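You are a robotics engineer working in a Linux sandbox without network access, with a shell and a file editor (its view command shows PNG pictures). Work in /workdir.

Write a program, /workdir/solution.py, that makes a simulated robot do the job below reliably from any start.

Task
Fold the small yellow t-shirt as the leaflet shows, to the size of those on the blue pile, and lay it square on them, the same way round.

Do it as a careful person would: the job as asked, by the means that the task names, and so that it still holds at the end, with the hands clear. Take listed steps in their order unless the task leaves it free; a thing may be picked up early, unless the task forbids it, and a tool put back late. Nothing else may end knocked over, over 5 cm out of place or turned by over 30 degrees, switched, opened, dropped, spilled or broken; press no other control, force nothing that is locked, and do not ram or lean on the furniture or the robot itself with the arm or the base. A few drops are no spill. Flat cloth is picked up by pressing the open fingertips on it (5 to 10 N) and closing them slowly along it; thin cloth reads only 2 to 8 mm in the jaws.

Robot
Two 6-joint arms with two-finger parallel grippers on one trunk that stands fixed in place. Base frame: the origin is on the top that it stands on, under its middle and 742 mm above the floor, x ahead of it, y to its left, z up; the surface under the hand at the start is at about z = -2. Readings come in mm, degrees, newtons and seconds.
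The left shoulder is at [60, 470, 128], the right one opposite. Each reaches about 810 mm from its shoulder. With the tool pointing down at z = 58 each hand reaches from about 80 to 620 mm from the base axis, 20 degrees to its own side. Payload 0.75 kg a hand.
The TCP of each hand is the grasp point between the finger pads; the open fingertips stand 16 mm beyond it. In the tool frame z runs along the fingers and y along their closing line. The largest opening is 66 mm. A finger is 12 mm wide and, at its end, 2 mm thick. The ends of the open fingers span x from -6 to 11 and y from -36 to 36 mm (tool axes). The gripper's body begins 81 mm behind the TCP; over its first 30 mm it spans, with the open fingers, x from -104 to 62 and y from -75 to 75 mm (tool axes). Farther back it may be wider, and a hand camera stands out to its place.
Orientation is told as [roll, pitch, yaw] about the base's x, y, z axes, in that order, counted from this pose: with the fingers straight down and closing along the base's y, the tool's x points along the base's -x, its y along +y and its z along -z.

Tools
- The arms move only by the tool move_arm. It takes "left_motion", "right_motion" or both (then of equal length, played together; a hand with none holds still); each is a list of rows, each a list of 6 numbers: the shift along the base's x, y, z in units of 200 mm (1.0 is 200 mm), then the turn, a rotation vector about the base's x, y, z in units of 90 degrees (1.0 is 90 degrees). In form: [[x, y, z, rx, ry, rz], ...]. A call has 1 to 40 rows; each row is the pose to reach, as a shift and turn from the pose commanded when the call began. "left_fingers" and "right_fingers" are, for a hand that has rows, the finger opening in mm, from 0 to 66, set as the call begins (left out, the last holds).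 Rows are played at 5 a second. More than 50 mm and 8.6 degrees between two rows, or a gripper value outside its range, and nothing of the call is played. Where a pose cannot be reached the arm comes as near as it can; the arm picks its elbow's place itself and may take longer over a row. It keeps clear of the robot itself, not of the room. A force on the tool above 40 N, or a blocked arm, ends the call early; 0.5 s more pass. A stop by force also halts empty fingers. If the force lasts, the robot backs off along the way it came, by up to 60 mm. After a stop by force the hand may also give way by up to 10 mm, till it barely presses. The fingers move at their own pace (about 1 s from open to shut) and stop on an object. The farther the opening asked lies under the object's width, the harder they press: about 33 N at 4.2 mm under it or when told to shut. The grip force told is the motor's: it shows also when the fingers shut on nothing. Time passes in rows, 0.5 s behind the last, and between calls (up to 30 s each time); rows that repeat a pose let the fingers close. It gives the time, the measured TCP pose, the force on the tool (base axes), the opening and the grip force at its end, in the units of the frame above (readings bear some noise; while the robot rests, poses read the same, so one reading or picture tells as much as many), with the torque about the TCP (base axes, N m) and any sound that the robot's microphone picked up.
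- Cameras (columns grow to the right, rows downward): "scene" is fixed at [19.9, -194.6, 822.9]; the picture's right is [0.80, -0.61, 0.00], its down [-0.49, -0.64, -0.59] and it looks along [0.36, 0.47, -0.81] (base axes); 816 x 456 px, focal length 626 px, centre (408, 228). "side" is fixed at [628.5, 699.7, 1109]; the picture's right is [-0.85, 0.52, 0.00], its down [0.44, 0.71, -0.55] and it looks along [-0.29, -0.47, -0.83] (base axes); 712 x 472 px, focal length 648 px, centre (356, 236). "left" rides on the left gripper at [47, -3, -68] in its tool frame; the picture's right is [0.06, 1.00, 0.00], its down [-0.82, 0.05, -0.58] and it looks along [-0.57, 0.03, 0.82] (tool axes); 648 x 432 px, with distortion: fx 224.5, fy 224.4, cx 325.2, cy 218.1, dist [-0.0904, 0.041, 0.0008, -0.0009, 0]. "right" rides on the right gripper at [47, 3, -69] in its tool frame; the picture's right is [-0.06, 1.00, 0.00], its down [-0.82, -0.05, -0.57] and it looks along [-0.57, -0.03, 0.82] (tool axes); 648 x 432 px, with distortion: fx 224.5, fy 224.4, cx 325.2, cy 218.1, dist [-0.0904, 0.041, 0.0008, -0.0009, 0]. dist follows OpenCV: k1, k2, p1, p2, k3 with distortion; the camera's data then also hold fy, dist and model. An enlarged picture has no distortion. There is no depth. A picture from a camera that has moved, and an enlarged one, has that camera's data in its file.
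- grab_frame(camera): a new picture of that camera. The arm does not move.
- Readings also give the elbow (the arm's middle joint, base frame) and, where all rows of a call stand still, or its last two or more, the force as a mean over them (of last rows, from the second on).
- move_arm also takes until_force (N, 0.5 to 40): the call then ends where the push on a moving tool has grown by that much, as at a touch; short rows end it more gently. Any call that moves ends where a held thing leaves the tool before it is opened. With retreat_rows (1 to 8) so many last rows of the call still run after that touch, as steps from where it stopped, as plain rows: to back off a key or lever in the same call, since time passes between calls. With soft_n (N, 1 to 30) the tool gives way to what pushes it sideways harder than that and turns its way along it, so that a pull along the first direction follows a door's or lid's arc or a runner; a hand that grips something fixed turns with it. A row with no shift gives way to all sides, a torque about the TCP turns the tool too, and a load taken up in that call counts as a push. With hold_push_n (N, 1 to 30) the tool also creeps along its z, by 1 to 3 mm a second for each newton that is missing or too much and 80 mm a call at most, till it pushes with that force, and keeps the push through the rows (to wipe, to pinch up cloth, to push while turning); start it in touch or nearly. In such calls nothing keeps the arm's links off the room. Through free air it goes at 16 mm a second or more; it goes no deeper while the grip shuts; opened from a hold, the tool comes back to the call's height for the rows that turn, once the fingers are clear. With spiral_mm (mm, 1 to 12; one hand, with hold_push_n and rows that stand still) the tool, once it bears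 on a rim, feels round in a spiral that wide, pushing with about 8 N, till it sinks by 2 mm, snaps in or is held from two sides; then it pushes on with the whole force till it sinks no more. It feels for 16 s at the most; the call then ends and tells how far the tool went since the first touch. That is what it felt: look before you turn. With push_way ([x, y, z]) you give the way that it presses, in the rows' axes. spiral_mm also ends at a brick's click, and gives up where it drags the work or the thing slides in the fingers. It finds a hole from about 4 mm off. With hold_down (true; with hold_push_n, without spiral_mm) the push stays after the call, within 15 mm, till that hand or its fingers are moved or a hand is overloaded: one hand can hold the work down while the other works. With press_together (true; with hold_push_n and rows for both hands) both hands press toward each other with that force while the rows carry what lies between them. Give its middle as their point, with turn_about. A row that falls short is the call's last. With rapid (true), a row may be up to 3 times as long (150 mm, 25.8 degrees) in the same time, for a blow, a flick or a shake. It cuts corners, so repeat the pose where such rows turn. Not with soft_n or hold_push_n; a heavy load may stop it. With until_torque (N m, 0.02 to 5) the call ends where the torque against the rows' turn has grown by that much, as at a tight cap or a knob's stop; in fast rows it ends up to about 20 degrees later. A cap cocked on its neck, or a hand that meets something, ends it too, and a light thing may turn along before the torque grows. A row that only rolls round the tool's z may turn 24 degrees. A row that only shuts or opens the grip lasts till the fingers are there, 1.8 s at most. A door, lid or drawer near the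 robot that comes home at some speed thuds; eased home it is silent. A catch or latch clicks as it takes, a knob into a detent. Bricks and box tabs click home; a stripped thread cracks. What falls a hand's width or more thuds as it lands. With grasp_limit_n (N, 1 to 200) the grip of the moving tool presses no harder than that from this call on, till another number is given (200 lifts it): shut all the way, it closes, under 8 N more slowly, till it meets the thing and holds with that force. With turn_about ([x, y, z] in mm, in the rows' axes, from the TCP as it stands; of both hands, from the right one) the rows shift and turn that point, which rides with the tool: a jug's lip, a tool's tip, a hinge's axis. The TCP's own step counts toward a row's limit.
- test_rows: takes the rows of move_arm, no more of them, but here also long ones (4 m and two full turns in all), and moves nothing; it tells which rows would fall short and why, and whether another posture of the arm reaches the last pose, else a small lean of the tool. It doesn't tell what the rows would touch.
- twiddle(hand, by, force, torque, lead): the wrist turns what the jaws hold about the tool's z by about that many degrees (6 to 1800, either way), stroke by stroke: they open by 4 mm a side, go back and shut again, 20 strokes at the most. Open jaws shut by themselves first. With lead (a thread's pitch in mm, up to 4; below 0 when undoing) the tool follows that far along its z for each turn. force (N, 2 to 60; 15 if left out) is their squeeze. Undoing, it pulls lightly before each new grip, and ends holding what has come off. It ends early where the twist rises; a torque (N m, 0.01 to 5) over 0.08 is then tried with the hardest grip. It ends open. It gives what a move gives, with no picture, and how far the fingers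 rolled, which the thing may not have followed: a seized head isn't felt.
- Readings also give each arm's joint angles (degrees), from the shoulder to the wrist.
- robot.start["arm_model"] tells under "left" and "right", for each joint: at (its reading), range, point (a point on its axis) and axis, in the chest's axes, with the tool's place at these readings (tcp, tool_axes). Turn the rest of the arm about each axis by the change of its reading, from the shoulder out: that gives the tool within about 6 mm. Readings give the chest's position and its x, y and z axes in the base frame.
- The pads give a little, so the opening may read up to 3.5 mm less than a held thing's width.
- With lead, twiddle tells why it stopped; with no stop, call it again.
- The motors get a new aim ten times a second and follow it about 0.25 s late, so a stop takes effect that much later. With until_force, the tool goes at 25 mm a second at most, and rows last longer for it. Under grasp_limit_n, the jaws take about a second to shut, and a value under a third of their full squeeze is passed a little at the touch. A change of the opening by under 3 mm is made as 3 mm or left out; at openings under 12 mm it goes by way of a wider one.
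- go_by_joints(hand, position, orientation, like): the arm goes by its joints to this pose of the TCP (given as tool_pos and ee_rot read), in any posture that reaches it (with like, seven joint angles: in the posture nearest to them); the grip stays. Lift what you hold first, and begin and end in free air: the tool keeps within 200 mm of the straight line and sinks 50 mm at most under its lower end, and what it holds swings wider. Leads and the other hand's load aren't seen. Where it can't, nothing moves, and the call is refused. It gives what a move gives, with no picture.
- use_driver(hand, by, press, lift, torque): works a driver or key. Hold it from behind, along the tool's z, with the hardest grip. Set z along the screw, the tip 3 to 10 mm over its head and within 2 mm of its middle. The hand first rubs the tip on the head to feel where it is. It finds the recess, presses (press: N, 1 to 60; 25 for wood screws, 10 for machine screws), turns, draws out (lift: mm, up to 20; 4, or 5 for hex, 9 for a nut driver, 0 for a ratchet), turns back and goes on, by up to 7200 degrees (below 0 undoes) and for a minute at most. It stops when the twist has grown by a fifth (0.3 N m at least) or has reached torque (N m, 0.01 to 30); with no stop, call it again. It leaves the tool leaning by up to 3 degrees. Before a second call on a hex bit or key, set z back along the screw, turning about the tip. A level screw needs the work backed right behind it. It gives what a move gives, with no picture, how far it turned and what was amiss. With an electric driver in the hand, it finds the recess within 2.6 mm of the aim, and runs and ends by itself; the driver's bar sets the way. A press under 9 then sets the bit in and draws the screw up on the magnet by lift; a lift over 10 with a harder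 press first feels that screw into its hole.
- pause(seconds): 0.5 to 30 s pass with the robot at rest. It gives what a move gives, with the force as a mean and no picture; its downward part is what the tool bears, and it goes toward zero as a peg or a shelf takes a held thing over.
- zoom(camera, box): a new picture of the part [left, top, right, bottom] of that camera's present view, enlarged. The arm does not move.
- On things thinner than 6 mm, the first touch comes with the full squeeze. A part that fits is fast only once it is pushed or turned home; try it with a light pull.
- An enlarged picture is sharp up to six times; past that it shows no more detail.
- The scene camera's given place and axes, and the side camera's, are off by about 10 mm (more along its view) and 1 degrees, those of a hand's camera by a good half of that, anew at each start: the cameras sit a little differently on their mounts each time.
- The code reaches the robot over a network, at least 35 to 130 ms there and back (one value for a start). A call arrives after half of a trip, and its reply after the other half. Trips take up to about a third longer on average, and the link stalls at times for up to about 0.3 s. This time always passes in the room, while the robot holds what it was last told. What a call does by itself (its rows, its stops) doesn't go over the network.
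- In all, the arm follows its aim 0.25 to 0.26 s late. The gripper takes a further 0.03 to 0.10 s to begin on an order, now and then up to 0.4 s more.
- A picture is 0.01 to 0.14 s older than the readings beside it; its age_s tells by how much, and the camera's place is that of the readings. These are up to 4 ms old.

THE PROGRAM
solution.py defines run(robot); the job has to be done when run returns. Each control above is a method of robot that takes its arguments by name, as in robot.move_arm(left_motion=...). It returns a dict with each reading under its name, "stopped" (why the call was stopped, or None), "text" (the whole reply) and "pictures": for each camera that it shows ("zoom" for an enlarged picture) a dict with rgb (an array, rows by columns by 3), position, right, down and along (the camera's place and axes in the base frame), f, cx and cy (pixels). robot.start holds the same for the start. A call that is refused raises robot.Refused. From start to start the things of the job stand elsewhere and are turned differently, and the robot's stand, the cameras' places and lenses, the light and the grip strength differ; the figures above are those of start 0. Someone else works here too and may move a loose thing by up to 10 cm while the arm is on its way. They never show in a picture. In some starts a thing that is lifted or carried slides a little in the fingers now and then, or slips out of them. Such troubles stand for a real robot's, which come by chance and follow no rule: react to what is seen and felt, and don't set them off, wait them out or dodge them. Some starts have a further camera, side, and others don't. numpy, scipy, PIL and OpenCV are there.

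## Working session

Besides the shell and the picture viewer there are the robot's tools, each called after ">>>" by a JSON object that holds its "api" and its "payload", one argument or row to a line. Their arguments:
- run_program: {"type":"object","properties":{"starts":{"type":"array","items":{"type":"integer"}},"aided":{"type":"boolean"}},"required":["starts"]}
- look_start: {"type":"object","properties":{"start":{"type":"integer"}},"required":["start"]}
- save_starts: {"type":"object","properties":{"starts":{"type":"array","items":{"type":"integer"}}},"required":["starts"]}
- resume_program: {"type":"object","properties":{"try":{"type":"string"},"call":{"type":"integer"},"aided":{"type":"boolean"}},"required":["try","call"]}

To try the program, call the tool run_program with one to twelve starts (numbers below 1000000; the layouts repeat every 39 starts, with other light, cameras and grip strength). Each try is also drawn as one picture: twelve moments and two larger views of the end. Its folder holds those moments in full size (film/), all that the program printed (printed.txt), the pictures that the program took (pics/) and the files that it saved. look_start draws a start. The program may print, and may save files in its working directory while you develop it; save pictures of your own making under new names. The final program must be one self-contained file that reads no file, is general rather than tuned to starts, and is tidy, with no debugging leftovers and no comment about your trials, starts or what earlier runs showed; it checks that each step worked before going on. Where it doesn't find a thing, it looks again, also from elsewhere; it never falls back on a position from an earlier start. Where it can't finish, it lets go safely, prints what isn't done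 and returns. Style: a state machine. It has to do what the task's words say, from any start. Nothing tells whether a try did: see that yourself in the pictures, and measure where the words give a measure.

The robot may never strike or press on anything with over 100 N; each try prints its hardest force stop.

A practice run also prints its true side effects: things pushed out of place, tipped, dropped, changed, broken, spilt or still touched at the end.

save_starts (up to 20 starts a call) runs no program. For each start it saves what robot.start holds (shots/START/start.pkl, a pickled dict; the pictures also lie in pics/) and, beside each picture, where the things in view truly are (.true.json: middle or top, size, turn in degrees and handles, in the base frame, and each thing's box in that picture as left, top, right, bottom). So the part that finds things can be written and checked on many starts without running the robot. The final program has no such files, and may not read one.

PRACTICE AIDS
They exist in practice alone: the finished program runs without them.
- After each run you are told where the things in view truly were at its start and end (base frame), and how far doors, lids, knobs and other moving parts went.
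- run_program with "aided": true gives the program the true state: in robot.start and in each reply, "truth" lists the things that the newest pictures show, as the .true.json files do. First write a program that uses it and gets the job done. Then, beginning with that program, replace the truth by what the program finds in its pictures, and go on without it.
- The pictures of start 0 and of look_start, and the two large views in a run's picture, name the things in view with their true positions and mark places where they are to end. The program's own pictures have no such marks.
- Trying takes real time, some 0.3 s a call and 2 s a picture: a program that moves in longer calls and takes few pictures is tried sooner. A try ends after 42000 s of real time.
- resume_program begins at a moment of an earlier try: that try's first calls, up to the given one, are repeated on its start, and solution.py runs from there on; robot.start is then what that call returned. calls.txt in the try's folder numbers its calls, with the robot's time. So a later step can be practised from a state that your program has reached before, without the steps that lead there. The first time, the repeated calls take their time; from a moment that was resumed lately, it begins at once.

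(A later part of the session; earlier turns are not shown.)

```bash
cd /workdir && cat src/45_plan.py src/50_arms.py
```

```text
# ---------------------------------------------------------------- planning the hands' ways

class Trouble(Exception):
    """A step did not go as planned."""


class NoWay(Trouble):
    """The arms cannot do this without leaving their reach or touching something."""


Box = namedtuple("Box", "middle axes half")
ROBOT_PARTS = [Box(np.array([0, 0, 40.0]), spin(2, angle), (57, 24, 50))
               for angle in np.arange(4) * np.pi / 4]
MAST = Box(np.array([-307, 0, 403.0]), spin(1, -0.29), (232, 36, 400))
ROBOT_PARTS += [MAST]
ROBOT_PARTS += [Box(np.array([0, 472 * side, 0]), np.eye(3), (160, 110, 18)) for side in (1, -1)]
ROBOT_PARTS += [Box(np.array([0, 472 * side, 0]), np.eye(3), (135, 88, 160)) for side in (1, -1)]
OFF_SHOULDER = np.array([147] * 2 + [122] * 4 + [109] * 8 + [0] * 5)

# A stop on a hand's way: the fingertips' place, the yaw wanted there (up to half turns), how much
# that yaw matters, whether both fingertips have to touch, the lean wanted (a level vector), and the
# slope of what they touch (a level vector, uphill).
Stop = namedtuple("Stop", "point yaw strict level lean slope", defaults=(1.0, False, (0.0, 0.0), (0.0, 0.0)))

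# The tool's attitudes to choose from: its turn from the yaw wanted, its cant about the jaws' closing
# line, and its pitch about the ridge of cloth between them.
TURNS, CANTS, PITCHES = DEG * np.array(list(itertools.product(
    range(0, 360, 15), (-95, -80, -66, -54, -44, -36, -28, -20, -10, 0, 10, 20, 28, 36, 44, 54, 66, 80, 95),
    (-75, -51, -34, -17, 0, 17, 34, 51, 75)))).T
ATTITUDES = spin(2, TURNS) @ spin(0, PITCHES) @ spin(1, -CANTS) @ FINGERS_DOWN


def box_distance(box, points):
    outside = abs((points - box.middle) @ box.axes) - box.half
    return norm(np.maximum(outside, 0)) + np.minimum(outside.max(-1), 0)


def elbow_in(q):
    """How far the elbow is from sticking out over the robot's side, where the room is not seen."""
    return 0.2 + np.sin(q[..., 1]) * abs(np.sin(q[..., 0]))


def joint_room(q):
    """How far the joints are from their limits."""
    return np.minimum(np.minimum(q - JOINT_LOW, JOINT_HIGH - q).min(-1), elbow_in(q))


def tucked(q):
    """These joints with the upper arm leaning back no farther than keeps the elbow in."""
    less = max(0.0, -np.arcsin(0.19 / max(0.19, abs(np.sin(q[0])))) - q[1])
    return np.maximum(q + less * np.array([0, 1, -1, 0, 0, 0]), JOINT_LOW)


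def crowding(gap):
    return np.maximum(0, 1 - gap / 22) ** 2 + 50 * (gap < 2)


def leaning_in(stop, other):
    """Hands that work close together point toward each other, to keep their bodies apart."""
    toward = (other.point - stop.point)[:2]
    return stop._replace(lean=stop.lean + 0.35 * unit(toward) * (norm(toward) < 190))


class Planner:
    """Chooses the tools' axes along the fingertips' ways, clear of the room and of each other."""

    def __init__(self):
        self.table, self.things, self.swivel_offset = 0.0, {}, dict.fromkeys(HANDS, 0.0)

    def mast_as_read(self, hand):
        """The robot keeps clear of its mast by the joints' readings, which may put the mast farther ahead."""
        return MAST._replace(middle=MAST.middle + [max(0.0, SHOULDER[hand][1] * self.swivel_offset[hand]), 0, 0])

    def clearance(self, hand, balls):
        balls, radii = balls[..., :-4, :], RADII[:-4]
        soft = balls[..., 2] - self.table + 8
        hard = norm(balls - SHOULDER[hand]) - OFF_SHOULDER
        low, high = balls.reshape(-1, 3).min(0), balls.reshape(-1, 3).max(0)
        parts = [self.mast_as_read(hand) if box is MAST else box for box in ROBOT_PARTS]
        for name, box in [*enumerate(parts), *self.things.items()]:
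            if box_distance(box, (low + high) / 2) > norm(high - low) / 2 + 70:
                continue
            if name == "pile":
                soft = np.minimum(soft, box_distance(box, balls))
            else:
                hard = np.minimum(hard, box_distance(box, balls))
        soft[..., :2] += 25
        return (np.minimum(soft, hard) - radii).min(-1)

    def choices(self, hand, stop, opening, most=220):
        """The joints, balls, costs and twists of the best postures at a stop."""
        axes = turn(at_height(-normal(stop.slope), 0.0)) @ spin(2, stop.yaw) @ ATTITUDES
        q = inverse(hand, stop.point, axes)
        room = joint_room(q)
        if stop.level:
            above = inverse(hand, stop.point + 50 * UP, axes)
            usable = (PITCHES == 0) & (abs(CANTS) < 45 * DEG) & (abs(above - q).max(-1) < 0.8)
            room = np.where(usable, np.minimum(room, joint_room(above)), -1)
        ridge = heading(stop.yaw + TURNS)
        cost = (stop.strict * (wrap(2 * TURNS) / 2) ** 2 + 0.6 * (CANTS - stop.lean @ ridge) ** 2
                + 0.6 * np.clip(stop.strict, 1, 3) * (PITCHES - stop.lean @ normal(ridge)) ** 2
                + np.maximum(0, 1 - room / 0.12) ** 2 + 0.03 * q[:, 3] ** 2)
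        best = np.flatnonzero(room > 0)
        best = best[np.argsort(cost[best])[:4 * most]]
        if len(best) == 0:
            raise NoWay("out of the %s hand's reach" % hand)
        balls = body(hand, q[best], opening)
        gap = self.clearance(hand, balls)
        cost = cost[best] + crowding(gap) + 100 * stop.level * (gap < -2)
        kept = np.argsort(cost)[:most]
        twist = 0.6 * min(stop.strict, 3) * CANTS + 12 * (np.cos(TURNS + 0.01) < 0)
        return q[best[kept]], balls[kept], cost[kept], twist[best[kept]]

    @staticmethod
    def cheapest(choices, others, start):
        """The cost, joints and balls of the smoothest cheap chain through the choices."""
        total, before, trail = np.zeros(1), None if start is None else start[None], []
        for k, (q, balls, cost, twist) in enumerate(choices):
            if others is not None:
                cost = cost + crowding(gap_between(balls, others[k]))
            change = total[None] + (0 if before is None else ((q[:, None] - before) ** 2).sum(-1) ** 1.5)
            if k:
                change = change + abs(twist[:, None] - choices[k - 1][3])
            trail.append(np.broadcast_to(change.argmin(1), len(q)))
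            total, before = cost + change.min(1), q
        picks = [total.argmin()]
        for back in trail[:0:-1]:
            picks.insert(0, back[picks[0]])
        return total.min(), *(np.array([c[part][k] for c, k in zip(choices, picks)]) for part in (0, 1))

    def plan(self, ways, starts, standing, opening=40.0):
        """Joint paths through the stops of one or both hands, and their cost for each stop.

        starts holds the joints of hands that go on from where they are; standing those of a hand at rest.
        """
        if len(ways) == 2:
            ways = {hand: [leaning_in(*pair) for pair in zip(way, ways[OTHER[hand]])] for hand, way in ways.items()}
        choices = {hand: [self.choices(hand, stop, opening) for stop in way] for hand, way in ways.items()}
        best = (np.inf, None)
        for first in ways:
            second, count = OTHER[first], len(ways[first])
            others = [body(second, standing[second], OPEN)] * count if second in standing else None
            paths, costs = {}, {}
            for hand in [first, second, first] if second in ways else [first]:
                costs[hand], paths[hand], others = self.cheapest(choices[hand], others, starts.get(hand))
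            best = min(best, (sum(costs.values()), paths), key=lambda found: found[0])
        if best[0] > 50 + count or count > 1 and self.gaps(
                {**{hand: np.array([q] * count) for hand, q in standing.items()}, **best[1]}, opening, 0).min() < -9:
            raise NoWay("no room for the hands")
        return best[1], best[0] / count

    def gaps(self, paths, opening, sag):
        """The least gaps along the paths: between the arms, and between each arm and the room."""
        balls = {hand: body(hand, np.linspace(path[:-1], path[1:], 10), opening) for hand, path in paths.items()}
        return np.array([gap_between(*balls.values()).min()]
                        + [self.clearance(hand, balls[hand] - sag * UP).min() for hand in HANDS])

    def free_way(self, start, end):
        """Joint paths for both hands from start to end on which they touch nothing."""
        def gaps(paths):
            elbows = [elbow_in(np.linspace(path[:-1], path[1:], 6)).min() for path in paths.values()]
            return np.r_[self.gaps(paths, OPEN, 25), 35 + UPPER_ARM * np.array(elbows)]

        def raised(q):
            return tucked(np.r_[q[0], max(q[1] - 0.35, -1.0), q[2:]])

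        def drawn_in(q):
            return tucked(np.r_[q[0], -0.6, 1.7, q[3:]])

        def swung_ahead(q):
            return raised(np.r_[0.6 * q[0], q[1:]])

        def detours(a, b):
            if a is b:
                return [[a] * 4]
            return [np.linspace(a, b, 4), [a, raised(a), raised(b), b], [a, a, a, b], [a, b, b, b],
                    [a, drawn_in(a), drawn_in(b), b], [a, swung_ahead(a), swung_ahead(b), b]]

        wanted = np.minimum(14, np.minimum(*(gaps({hand: np.array([q[hand]] * 2) for hand in HANDS})
                                             for q in (start, end))) - 3)
        options = sorted(itertools.product(*(enumerate(detours(start[hand], end[hand])) for hand in HANDS)),
                         key=lambda pair: pair[0][0] + pair[1][0])
        chance = np.random.default_rng(0)
        for scatter, pair in itertools.product(np.linspace(0, 0.4, 12), options):
            paths = {hand: np.array(path) for hand, (_, path) in zip(HANDS, pair)}
            for hand, path in paths.items():
                if scatter and start[hand] is not end[hand]:
                    via = path[1:3] + chance.normal(0, scatter, (2, 6))
                    path[1:3] = np.where(joint_room(via)[:, None] > 0, via, path[1:3])
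            if (gaps(paths) >= wanted).all():
                return paths
        raise NoWay("no free way")

# ---------------------------------------------------------------- moving the arms

def in_rows(paths, step, swing):
    """Poses along the hands' joint paths of equal length, no farther apart than step and swing."""
    rows = {hand: [] for hand in paths}
    for k in range(1, max(map(len, paths.values()))):
        for count in itertools.count(2):
            parts = {hand: forward(hand, np.linspace(path[k - 1], path[k], count))
                     for hand, path in paths.items()}
            if all(norm(np.diff(points, axis=0)).max() <= step
                   and norm(turn_between(axes[:-1], axes[1:])).max() <= swing
                   for points, axes in parts.values()):
                break
        for hand, (points, axes) in parts.items():
            rows[hand] += zip(points[1:], axes[1:])
    return rows


class Arms:
    """Moves the hands to true poses, allowing for the offsets of the joints' readings."""

    def __init__(self, robot):
        self.robot, self.reply = robot, robot.start
        self.errors = {hand: np.zeros(len(ERROR_SPREAD)) for hand in HANDS}
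        self.command = {hand: read_pose(self.reply, hand) for hand in HANDS}
        self.doubt = dict.fromkeys(HANDS, 0.2)

    def joints(self, hand):
        return inverse(hand, *self.command[hand]) + self.errors[hand][:6]

    def aim(self, hand):
        return forward(hand, self.joints(hand))

    def pose(self, hand):
        return forward(hand, inverse(hand, *read_pose(self.reply, hand)) + self.errors[hand][:6])

    def force(self, hand):
        return np.array(self.reply[hand + "_ft_force"])

    def opening(self, hand):
        return self.reply[hand + "_gripper_width"]

    def as_read(self, hand, q):
        """The readings that go with these joints, with the wrist kept off its stops."""
        offsets = self.errors[hand][:6]
        near_stop = (abs(q - offsets)[3:] > WRIST_STOPS).any()
        return (shifted(hand, q, 0.0, offsets - PITCH_MARGIN) if near_stop else q) - offsets

    def play(self, paths, fingers=None, step=45.0, **options):
        """Plays a joint path for each hand named; returns None, or why it ended early."""
        rapid = step > 48
        paths = {hand: np.array([inverse(hand, *self.command[hand]), *(self.as_read(hand, q) for q in path)])
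                 for hand, path in paths.items()}
        rows = in_rows(paths, step, (20 if rapid else 8.3) * DEG)
        if rapid:
            options["rapid"] = True
        for hand in rows:
            width = fingers.get(hand) if isinstance(fingers, dict) else fingers
            if width is not None:
                options[hand + "_fingers"] = float(width)
        for begin in range(0, max(map(len, rows.values())), 40):
            for hand, path in rows.items():
                point, axes = self.command[hand]
                options[hand + "_motion"] = [
                    np.r_[(p - point - TCP_TO_TIP * (a - axes)[:, 2]) / 200,
                          turn_between(axes, a) / (90 * DEG)].tolist()
                    for p, a in path[begin:begin + 40]]
            self.reply = self.robot.move_arm(**options)
            fault, short = self.reply["stopped"], "out of reach" in self.reply["text"]
            for hand, path in rows.items():
                wanted, reached = path[:begin + 40][-1], read_pose(self.reply, hand)
                astray = norm(reached[0] - wanted[0]) > (30 if short else 50)
                self.command[hand] = wanted
                if short or astray or self.reply["stopped"]:
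                    self.command[hand], self.doubt[hand] = reached, 2.0
                if astray:
                    fault = fault or "the %s hand did not get there" % hand
            if fault:
                return fault
        return None

    def pressed(self, hand, depth):
        """After the hand has crept to a force: its command lies about this far beyond where it stands."""
        point, axes = self.command[hand]
        beyond = (point - read_pose(self.reply, hand)[0]) @ axes[:, 2]
        self.command[hand] = point + (depth - beyond) * axes[:, 2], axes
        self.doubt[hand] += 0.8

    def hangs_free(self, hand):
        """In free air the hand stands about where its command is, which tells how far that has crept."""
        (point, axes), (read_point, read_axes) = self.command[hand], read_pose(self.reply, hand)
        self.doubt[hand] = share = self.doubt[hand] / (1 + self.doubt[hand])
        self.command[hand] = point + share * (read_point - point), turn(share * turn_between(axes, read_axes)) @ axes

    def view(self, hand):
        view = View(hand, self.robot.grab_frame(camera=hand)["pictures"][hand], self.reply)
        view.correct(self.errors[hand])
        return view
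```

```bash
cd /workdir && sed -n 1,430p src/80_job.py
```

```text
# ---------------------------------------------------------------- the job

# The left hand's poses for the first look (the right's are mirrored): place, yaw, lean and its bearing.
FIRST_LOOKS = [((230, 250, 380), 0, 0, 0), ((290, 230, 330), 70, 10, 0), ((185, 235, 330), -60, 3, 0),
               ((220, 170, 280), -110, 10, 0), ((200, 200, 300), 0, 18, 90), ((170, 190, 280), 110, 10, 0),
               ((200, 190, 200), 30, 20, 0), ((230, 190, 300), 0, -12, 0)]
MOST_ROUNDS, MOST_FAILURES, MOST_LAYINGS = 55, 7, 6

Sight = namedtuple("Sight", "cloth image views")
Grasp = namedtuple("Grasp", "point ridge")

# Laying the shirt down with two hands: the fingers' opening for the pinch, the widest gap between the
# hands, how far the shirt hangs down, how much of it is trailed out flat, and the fingers' lean at the end.
Lay = namedtuple("Lay", "opening gap hang trail lean")
SPREAD, FLAT = Lay(36, 470, 310, 310, 0.0), Lay(32, 298, 410, 415, 0.4)

# A fold: the fingers' opening, the arc's rise as a share of its radius, and the height and the opening
# at which the fingers let go.
Fold = namedtuple("Fold", "opening rise height release")
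SIDE_FOLD, HEM_FOLD = Fold(32, 0.5, 18, 50), Fold(32, 0.6, 30, 50)

# One hand's part in a fold: from where to where, how much it matters that the jaws close along the
# fold's way, and whether it takes a sleeve.
Move = namedtuple("Move", "start end strict sleeve", defaults=(3.0, False))


def first_possible(attempt, options):
    """What the attempt gives for the first of the options that the arms can do."""
    for option in options:
        try:
            return attempt(option)
        except NoWay:
            continue
    raise NoWay("the arms can do it in none of the ways")


def abreast(middle, across, gap, z, ridges, strict, lean=(0.0, 0.0)):
    """Stops for two hands that hold an edge between them; across is the bearing from right to left."""
    return {hand: Stop(at_height(middle + SIDE[hand] * gap / 2 * heading(across), z), ridges[hand] + across, strict,
                       False, lean) for hand in HANDS}


def by_hand(stops):
    return {hand: [pair[hand] for pair in stops] for hand in stops[0]}


def leftward(v):
    """The bearing of the line from the right hand to the left, counted so that it passes through +y."""
    return np.pi / 2 + wrap(bearing(v) - np.pi / 2)


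class Job:
    """The state machine. Each state is a method that does one step, checks it and names the next state."""

    def __init__(self, robot):
        self.robot, self.hands = robot, Hands(robot)
        self.planner, self.arms = self.hands.planner, self.hands.arms
        self.leaflet = self.leaflet_home = self.pile = self.sight = self.hem = self.packet = None
        self.pile_top, self.far_edge, self.rounds = 0.0, Frame((600, 0), 0.0), 0
        self.room, self.places, self.steps, self.failures = None, {}, [], 0
        self.last_held, self.least_span, self.tail, self.folded = [], 410, None, []
        self.undone = "the shirt is not spread out"

    def run(self):
        state = self.look_around
        while state:
            if state != self.assess:
                self.steps.append(state)
            try:
                following = state()
                state, self.failures = following, self.failures * (state == self.assess)
            except (Trouble, self.robot.Refused) as trouble:
                self.failures += 1
                state = self.recover(state, trouble)
        print("Not done: " + self.undone if self.undone else "The shirt lies folded on the pile.")
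        if self.leaflet_home:
            print("Not done: the leaflet is not back in its place")

    def steps_since(self, *states):
        return list(itertools.takewhile(lambda step: step not in states, reversed(self.steps)))

    # ------------------------------------------------------------ getting to know the table

    def look_from(self, looks, take):
        views = []
        for point, yaw, lean, toward in looks:
            ways = {}
            for hand in HANDS:
                place = np.multiply(point, [1, SIDE[hand], 1])
                outward = azimuth(hand, place)
                axes = tool_axes(outward + SIDE[hand] * yaw * DEG, lean * DEG, outward + SIDE[hand] * toward * DEG)
                ways[hand] = [inverse(hand, place, axes)]
            self.hands.go(ways, OPEN, step=80)
            views += [take(hand) for hand in HANDS]
        return views

    def look_around(self):
        """Calibrates the hands' cameras, and finds the leaflet, the pile and the table."""
        hands = self.hands
        views = self.look_from(FIRST_LOOKS, self.arms.view)
        for hand in HANDS:
            own = [view for view in views if view.hand == hand]
            hands.fingers[hand], hands.white[hand] = finger_mask(own), table_white(own)
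            for view in own:
                view.clear, view.white = ~grown(hands.fingers[hand], 3), hands.white[hand]
        errors, points = calibrate(views, hands.fingers)
        if len(points) < 50 or max(abs(errors[hand] / ERROR_SPREAD).max() for hand in HANDS) > 8:
            raise Trouble("the pictures do not agree")
        self.arms.errors, self.planner.swivel_offset = errors, {hand: errors[hand][0] for hand in HANDS}
        for view in views:
            view.correct(errors[view.hand])
        self.pile = find_pile(views, 30.0)
        self.pile_top = self.pile and height_of(self.pile, points)
        if self.pile_top is None:
            raise Trouble("the pile is not found")
        self.set_leaflet(find_leaflet(views, points, 0.0))
        self.look_at_pile()
        self.feel_table(is_yellow(mosaic(views, ROOM, 10.0)))
        self.set_leaflet(find_leaflet(views, points, self.planner.table))
        if self.leaflet is None:
            self.far_edge = find_far_edge(views, self.planner.table)
        return self.make_room

    def set_leaflet(self, frame):
        """Without a leaflet ahead, the hands keep out of the unseen room behind the robot."""
        self.leaflet = frame
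        self.planner.things["leaflet"] = (leaflet_box(frame, self.planner.table) if frame else
                                          Box(np.array([-300, 0, 120]), np.eye(3), (200, 400, 150)))

    def set_pile(self, pile):
        self.pile, self.planner.things["pile"] = pile, pile_box(pile, self.pile_top + 5)

    def look_at_pile(self):
        for most_dent in (15, 15, 40):
            known = self.places and self.pile
            pile = (find_pile([self.view_of_pile()], self.pile_top, known)
                    or find_pile(self.look_from(FIRST_LOOKS[:4], self.hands.view), self.pile_top, known))
            if pile:
                moved = norm(middle_of(pile) - middle_of(self.pile))
                self.set_pile(pile)
                if moved < 25 and pile.dent < most_dent:
                    return
        raise Trouble("the pile is not found")

    def watch_pile(self, views):
        """Chooses the places anew if these views show all of the pile, and somewhere else."""
        with contextlib.suppress(Trouble):
            pile = find_pile(views, self.pile_top, self.pile)
            whole = pile and max(abs(pile.length - self.pile.length), abs(pile.width - self.pile.width), pile.dent) < 18
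            if whole and norm(middle_of(pile) - middle_of(self.pile)) > 20:
                self.set_pile(self.pile._replace(frame=pile.frame))
                self.choose_places()

    def view_of_pile(self):
        middle = at_height(middle_of(self.pile), self.pile_top)
        nearer = "left" if middle[1] > 0 else "right"

        def view(option):
            hand, distance, quarters = option
            posture = looking(hand, middle, distance, self.pile.frame.angle + quarters * np.pi / 2)
            if self.planner.clearance(hand, body(hand, posture, OPEN)) < 15:
                raise NoWay("no room for the camera")
            self.hands.travel({hand: [posture], OTHER[hand]: [parked(OTHER[hand])]}, OPEN)
            return self.hands.view(hand)

        return first_possible(view, itertools.product((nearer, OTHER[nearer]), (400, 360, 320), (1, -1, 0, 2)))

    def feel_table(self, shirt):
        """Each hand touches the bare table at a free spot."""
        room = Places(self.planner, Frame((370, 0), 0.0))
        free = np.minimum.reduce([room.tall, room.low + 30, ROOM.cell * ndimage.distance_transform_edt(~shirt) + 30])
        ways = {}
        for hand in HANDS:
            score = np.minimum(free, 90) - 0.1 * norm(ROOM.xy - [260, SIDE[hand] * 190])
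            spot = ROOM.xy.reshape(-1, 2)[np.argmax(score - 100 * (SIDE[hand] * ROOM.xy[..., 1] < 110))]
            ways[hand] = [Stop(at_height(spot, self.pile_top - 30), azimuth(hand, spot), 1.0, True)]
        self.hands.press({hand: path[0] for hand, path in self.hands.plan_anew(ways, 30)[0].items()}, 30)
        self.hands.level = {hand: self.hands.tips(hand)[2] for hand in HANDS}
        self.planner.table = np.mean(list(self.hands.level.values()))
        self.hands.nudge(dict.fromkeys(HANDS, 80 * UP))

    def choose_places(self):
        self.room = Places(self.planner, self.far_edge)
        collar_far = self.pile.frame.along[0] < 0
        self.places = {"rope": self.room.for_rope(), "spread": self.room.for_spread(collar_far),
                       "flat": self.room.for_flat(collar_far, self.pile.frame.origin[1] > 0)}

    def make_room(self):
        """Sets the leaflet back for the time being if the shirt could not lie flat before it."""
        if self.leaflet_home:
            self.look_at_leaflet()
        self.choose_places()
        if self.leaflet:
            now, back, cost = self.leaflet, Frame((515, self.leaflet.origin[1]), 0.0), self.places["flat"][0].cost
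            self.set_leaflet(back)
            self.choose_places()
            self.set_leaflet(now)
            if cost - self.places["flat"][0].cost > 0.8:
                self.leaflet_home = self.leaflet_home or now
                self.slide_leaflet(back)
            self.choose_places()
        return self.assess

    def look_at_leaflet(self):
        views = []
        for looks in ([FIRST_LOOKS[4], FIRST_LOOKS[6], FIRST_LOOKS[7]], FIRST_LOOKS[:3]):
            views += self.look_from(looks, self.hands.view)
            frame = find_leaflet(views, points_in_space(views), self.planner.table)
            if frame:
                return self.set_leaflet(frame)
        raise Trouble("the leaflet is not found")

    def slide_leaflet(self, goal):
        """Takes the leaflet by its two side edges and slides it there, or as far as it goes lightly."""
        frames = [Frame(x[:2], x[2]) for x in np.linspace([*self.leaflet.origin, self.leaflet.angle],
                                                          [*goal.origin, goal.angle], 5)]

        def way(hand, dip, skew, roll):
            finger = turn([0, 0, SIDE[hand] * skew]) @ [0, -SIDE[hand] * np.cos(dip), -np.sin(dip)]
            side = roll * unit(np.cross([1, 0, 0], finger))
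            tool = np.column_stack([side, np.cross(finger, side), finger])
            path = []
            for frame, back in [(frames[0], 95), *((frame, 0) for frame in frames), (frames[-1], 70)]:
                card = spin(2, frame.angle) @ spin(1, CARD_LEAN)
                point = card @ ([0, SIDE[hand] * (CARD_HALF_WIDTH - 32), 105] - back * finger)
                path.append(inverse(hand, at_height(frame.origin, self.planner.table) + point, card @ tool))
            path = np.array(path)
            gap = self.planner.clearance(hand, body(hand, path[:1], 50)).min()
            return (min(joint_room(path).min(), 0.2) - 0.3 * skew - 0.02 * max(0, 10 - gap)
                    - 0.1 * abs(np.diff(path, axis=0)).max()), path

        paths = {hand: max((way(hand, dip * DEG, skew * DEG, roll) for dip in (22, 32) for skew in (0, 8, 16, 24)
                            for roll in (1, -1)), key=lambda found: found[0])[1] for hand in HANDS}
        paths = {hand: np.clip(path, JOINT_LOW, JOINT_HIGH) for hand, path in paths.items()}
        self.hands.travel({hand: [shifted(hand, path[0], [-90, 0, 70]), path[0]] for hand, path in paths.items()}, 56)
        try:
            self.hands.go({hand: path[1:2] for hand, path in paths.items()}, step=20)
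            self.hands.nudge(dict.fromkeys(HANDS, 0), 0, grasp_limit_n=14)
            held = self.leaflet.local(self.hands.middle())
            self.hands.go({hand: path[2:-1] for hand, path in paths.items()}, step=20, until_force=13)
            angle = bearing(self.hands.tips("left") - self.hands.tips("right")) - np.pi / 2
            self.set_leaflet(Frame(Frame(self.hands.middle(), angle).place(-held), angle))
        finally:
            self.hands.nudge(dict.fromkeys(HANDS, 0), 50, grasp_limit_n=200)
            self.hands.go({hand: [shifted(hand, self.arms.joints(hand), extra - 75 * self.arms.aim(hand)[1][:, 2])
                                  for extra in ([0, 0, 0], [-100, 0, 80])] for hand in HANDS})
        self.hands.travel({hand: [parked(hand)] for hand in HANDS}, OPEN)
        self.look_at_leaflet()

    # ------------------------------------------------------------ spreading the shirt out

    def look(self, height=4.0):
        """The shirt from above, looked for farther afield if it is not in the middle."""
        views, aside = [], -40 * np.sign(self.pile.frame.origin[1])
        for x, y in ((245, 155), (330, 400), (180, 170)):
            self.hands.travel({hand: [looking(hand, np.array([x, aside + SIDE[hand] * y, 0]), 450,
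                                              -SIDE[hand] * np.pi / 2)] for hand in HANDS}, OPEN)
            views += [self.hands.view(hand) for hand in HANDS]
            mask, seen = self.shirt_in(views, self.planner.table + height)
            if mask.sum() > 4000 and ((grown(mask, 3) & ~seen).sum() < 50 or len(views) == 6):
                self.sight = Sight(Outline(MAP, mask), mosaic(views, MAP, self.planner.table + height), views)
                self.watch_pile(views)
                return self.sight.cloth
        raise Trouble("the shirt is not found")

    def shirt_in(self, views, z):
        """The cells of the map that are yellow in all the views that show them well, and those shown."""
        mask, seen = True, False
        for view in views:
            image, clear = view.colours(MAP, z)
            clear &= unit(view.position - at_height(MAP.xy, z))[..., 2] > 0.62
            mask, seen = mask & (is_yellow(image) | ~clear), seen | clear
        if self.leaflet:
            u, v = np.moveaxis(self.leaflet.local(MAP.xy), -1, 0)
            mask &= (u < 70) | (abs(v) > 1.3 * CARD_HALF_WIDTH)
        return grown(ndimage.binary_fill_holes(grown(largest_part(grown(mask & seen, -1)), 7)), -6), seen

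    def print_shows(self, below=np.inf):
        """Whether the print on the chest shows, no farther from the hem than this."""
        inner = grown(self.sight.cloth.mask, -4) & (self.hem.local(MAP.xy)[..., 0] < below)
        foreign = ~is_yellow(self.sight.image) & (self.sight.image[..., 2] > 0.22)
        return grown(inner & foreign, -1).sum() > 25

    def assess(self):
        """Looks at how the shirt lies and chooses the step that opens it further."""
        self.rounds += 1
        if self.rounds > MOST_ROUNDS:
            return self.finish
        begun, tried = bool(self.folded), self.steps_since(self.string_out, self.turn_over, self.fold_side).count
        self.undone, self.folded = "the shirt is not spread out", []
        cloth = self.look()
        self.hem, likeness = find_hem(cloth)
        if self.failures > 1 or tried(self.spread_by_sleeves) > 2:
            return self.string_out
        if cloth.area < 85000 and likeness > 0.55 and self.steps[-1] == self.spread_by_ends and not self.failures:
            return self.lay_by_hem
        if begun or cloth.area < 85000 or likeness < 0.75:
            return self.spread_by_ends if self.far_pairs() and tried(self.spread_by_ends) < 3 else self.string_out
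        right_way_round = self.hem.along @ self.pile.frame.along < 0
        if self.print_shows(self.hem.local(cloth.rim)[:, 0].max() - 40) == right_way_round:
            return self.turn_over
        if right_way_round and self.lies_flat():
            return self.assess if self.make_way(need_of_side(self.pile_side(), False), 4.0) else self.fold_side
        return self.spread_by_sleeves if self.steps[-2:] == [self.lay_by_hem] * 2 else self.lay_by_hem

    def lies_flat(self):
        """Whether the shirt has its full size and the shoulders lie where they should, as far as the table goes."""
        cloth, shoulders = self.sight.cloth, self.hem.place(both_sides(along_polyline(HALF_BODY[1:], 15)))
        over_edge = np.maximum(0, self.far_edge.local(shoulders)[:, 0])
        return cloth.area > 126000 and (cloth.depth(shoulders) + over_edge).min() > -25

    def ground(self, hand, point, reach=8):
        """The height of what cloth lies on around this point: the table, the pile or an arm's foot plate."""
        boxes = [self.planner.things["pile"], *(box for box in ROBOT_PARTS if box.half[2] < 20)]
        return max([self.hands.level[hand], *(box.middle[2] + box.half[2] for box in boxes
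                                              if box_distance(box, at_height(point, box.middle[2])) < reach)])

    def on_cloth(self, hand, grasp, strict=1.0, lean=(0.0, 0.0)):
        return Stop(at_height(grasp.point, self.ground(hand, grasp.point)), grasp.ridge, strict, True, lean)

    def pinch(self, paths, opening):
        cloth = self.sight.cloth
        nearest = {hand: cloth.rim[norm(cloth.rim - forward(hand, path[0])[0][:2]).argmin()]
                   for hand, path in paths.items()}
        return self.hands.pinch(paths, opening, {hand: cloth.inward(point)[0] for hand, point in nearest.items()})

    def corner(self, tip):
        inward = self.sight.cloth.inward(tip)[0]
        inset = min((14, 26, 38), key=lambda inset: self.crowded(tip + inset * inward) + 3 * inset)
        return Grasp(tip + inset * inward, bearing(inward))

    def crowded(self, point, wanted=22):
        room = min(ROOM.sample(np.minimum(self.room.tall, self.room.low), point),
                   *(norm(point - SHOULDER[hand][:2]) - 150 for hand in HANDS))
        return min(200.0, 5 * max(0.0, wanted - room))

    def sleeve_tips(self):
        """The outermost corners of the sleeves, by the hand on whose side they lie."""
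        cloth, hem = self.sight.cloth, self.hem
        sides = {hand: SIDE[hand] * np.sign(hem.across[1]) for hand in HANDS}
        return {hand: self.corner(cloth.farthest(side * hem.across + 0.4 * hem.along, hem.place((300, side * 200)), 130))
                for hand, side in sides.items()}

    def far_pairs(self):
        """Pairs of sharp corners so far apart that they are ends of the shirt, other than those last held."""
        pairs, corners = [], [(self.corner(tip), share) for tip, share in self.sight.cloth.tips()]
        for (a, share_a), (b, share_b) in itertools.permutations(corners, 2):
            span, leftness = norm(a.point - b.point), unit(a.point - b.point)[1]
            again = sum(min(norm(a.point - held), norm(b.point - held)) < 70 for held in self.last_held) == 2
            if span > self.least_span and not again and leftness > -0.2:
                cost = 400 * (share_a + share_b) + self.crowded(a.point) + self.crowded(b.point) - span - 20 * leftness
                pairs.append((cost, {"left": a, "right": b}))
        return [pair for _, pair in sorted(pairs, key=lambda found: found[0])]

    def rope_stops(self, hand, start, ridge, place):
        """Lifts the shirt clear from the start and draws it out along the table."""
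        side = place.left * SIDE[hand]
        reach = place.frame.place((0, -270 * side)) - SHOULDER[hand][:2]
        too_far = max(0.0, norm(reach) - 615)
        top = at_height(SHOULDER[hand][:2] + reach - too_far * unit(reach), 535)
        end = at_height(min((place.frame.place((0, v * side)) for v in np.linspace(too_far + 265, 200, 12)),
                            key=lambda point: self.crowded(point, 50) // 50), 40)
        self.last_held, self.least_span, self.tail = [], 410, top[:2]
        return [Stop(point, ridge, 0.02) for point in [*between(start, top, 7), top, *between(top, end, 9)]]

    def hang_from(self, grasps, straight_up=70):
        """Hangs the shirt from the first of these corners in reach and lays it down lengthwise, away from the pile."""
        first = "left" if self.pile.frame.origin[1] < 0 else "right"

        def plan(option):
            grasp, hand, place = option
            down = self.on_cloth(hand, grasp, 0.5)
            rising = between(down.point, down.point + straight_up * UP, straight_up // 70)
            stops = [down, *(Stop(point, grasp.ridge, 0.5) for point in rising),
                     *self.rope_stops(hand, rising[-1], grasp.ridge, place)]
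            return self.hands.plan_anew({hand: stops}, 36)[0]

        paths = first_possible(plan, itertools.product(grasps, (first, OTHER[first]), self.places["rope"][:3]))
        self.hands.go(self.pinch(paths, 36), step=70)
        self.hands.let_go(paths)
        return self.assess

    def string_out(self):
        """Takes the corner that sticks out most, or that hung lowest, so that an end of the shirt comes out."""
        cloth = self.sight.cloth
        tips = sorted(cloth.tips(), key=lambda tip: self.crowded(self.corner(tip[0]).point) + (
            -norm(tip[0] - cloth.core()) if self.tail is None else 300 * tip[1] + norm(tip[0] - self.tail)))
        return self.hang_from([self.corner(tip) for tip, _ in tips[max(0, self.failures - 2):] + tips])

    def turn_over(self):
        """Takes the sleeve next to the pile over to the other side, which turns the shirt face down."""
        self.hang_from([self.sleeve_tips()["left" if self.pile.frame.origin[1] > 0 else "right"]])
        self.least_span = 320
        return self.assess

    def lay_stops(self, place, ridges, gap, lay):
        """Lowers the hanging shirt so that it trails behind the hands and ends flat at the place."""
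        flat = max(24, lay.hang - lay.trail + 20)
        track = [*np.linspace((lay.trail + 50, lay.hang + 50), (38, flat), 10), (8, 9)]
        pairs = [abreast(place.frame.place((u, 0)), leftward(place.left * place.frame.across), gap,
                         self.planner.table + z, ridges, 0.1 if z > 150 else 1.0, lay.lean * place.frame.along * (z < 150))
                 for u, z in track]
        for hand, stop in itertools.chain(*(pair.items() for pair in pairs)):
            stop.point[2] = max(stop.point[2], self.ground(hand, stop.point, 25) + 9)
        return pairs

    def plan_lift(self, grasps, place, gap, lay, lean=(0.0, 0.0)):
        """Plans the whole of picking up two corners, drawing them apart and laying the shirt at the place."""
        line = grasps["left"].point - grasps["right"].point
        start = np.r_[grasps["right"].point + line / 2, leftward(line), min(gap, norm(line)), 70]
        end = np.r_[place.frame.place((lay.trail + 20, 0)), leftward(place.left * place.frame.across), gap, lay.hang + 50]
        ridges = {hand: grasps[hand].ridge - start[2] for hand in HANDS}
        shares = np.linspace(0, 1, 7)[:, None] ** [1.6, 1.6, 1.3, 1, 0.8]
        stops = [{hand: self.on_cloth(hand, grasps[hand], 1.0, lean) for hand in HANDS}]
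        stops += [abreast(x[:2], *x[2:], ridges, 0.1) for x in start + shares * (end - start)]
        stops += self.lay_stops(place, ridges, lay.gap, lay)
        paths = self.hands.plan_anew(by_hand(stops), lay.opening)[0]
        return {hand: path[:9] for hand, path in paths.items()}, ridges, place

    def lay_down(self, place, ridges, gap, lay):
        stops = self.lay_stops(place, ridges, gap, lay)
        self.hands.go(self.hands.plan_on(by_hand(stops)), step=60)
        self.hands.settle({hand: stop.point for hand, stop in stops[-1].items()})
        self.last_held = [self.hands.tips(hand)[:2] for hand in HANDS]
        self.least_span, self.tail = 375, place.frame.place((lay.trail + 100, 0))
        self.hands.let_go(HANDS)
        return self.assess

    def spread_by_ends(self):
```

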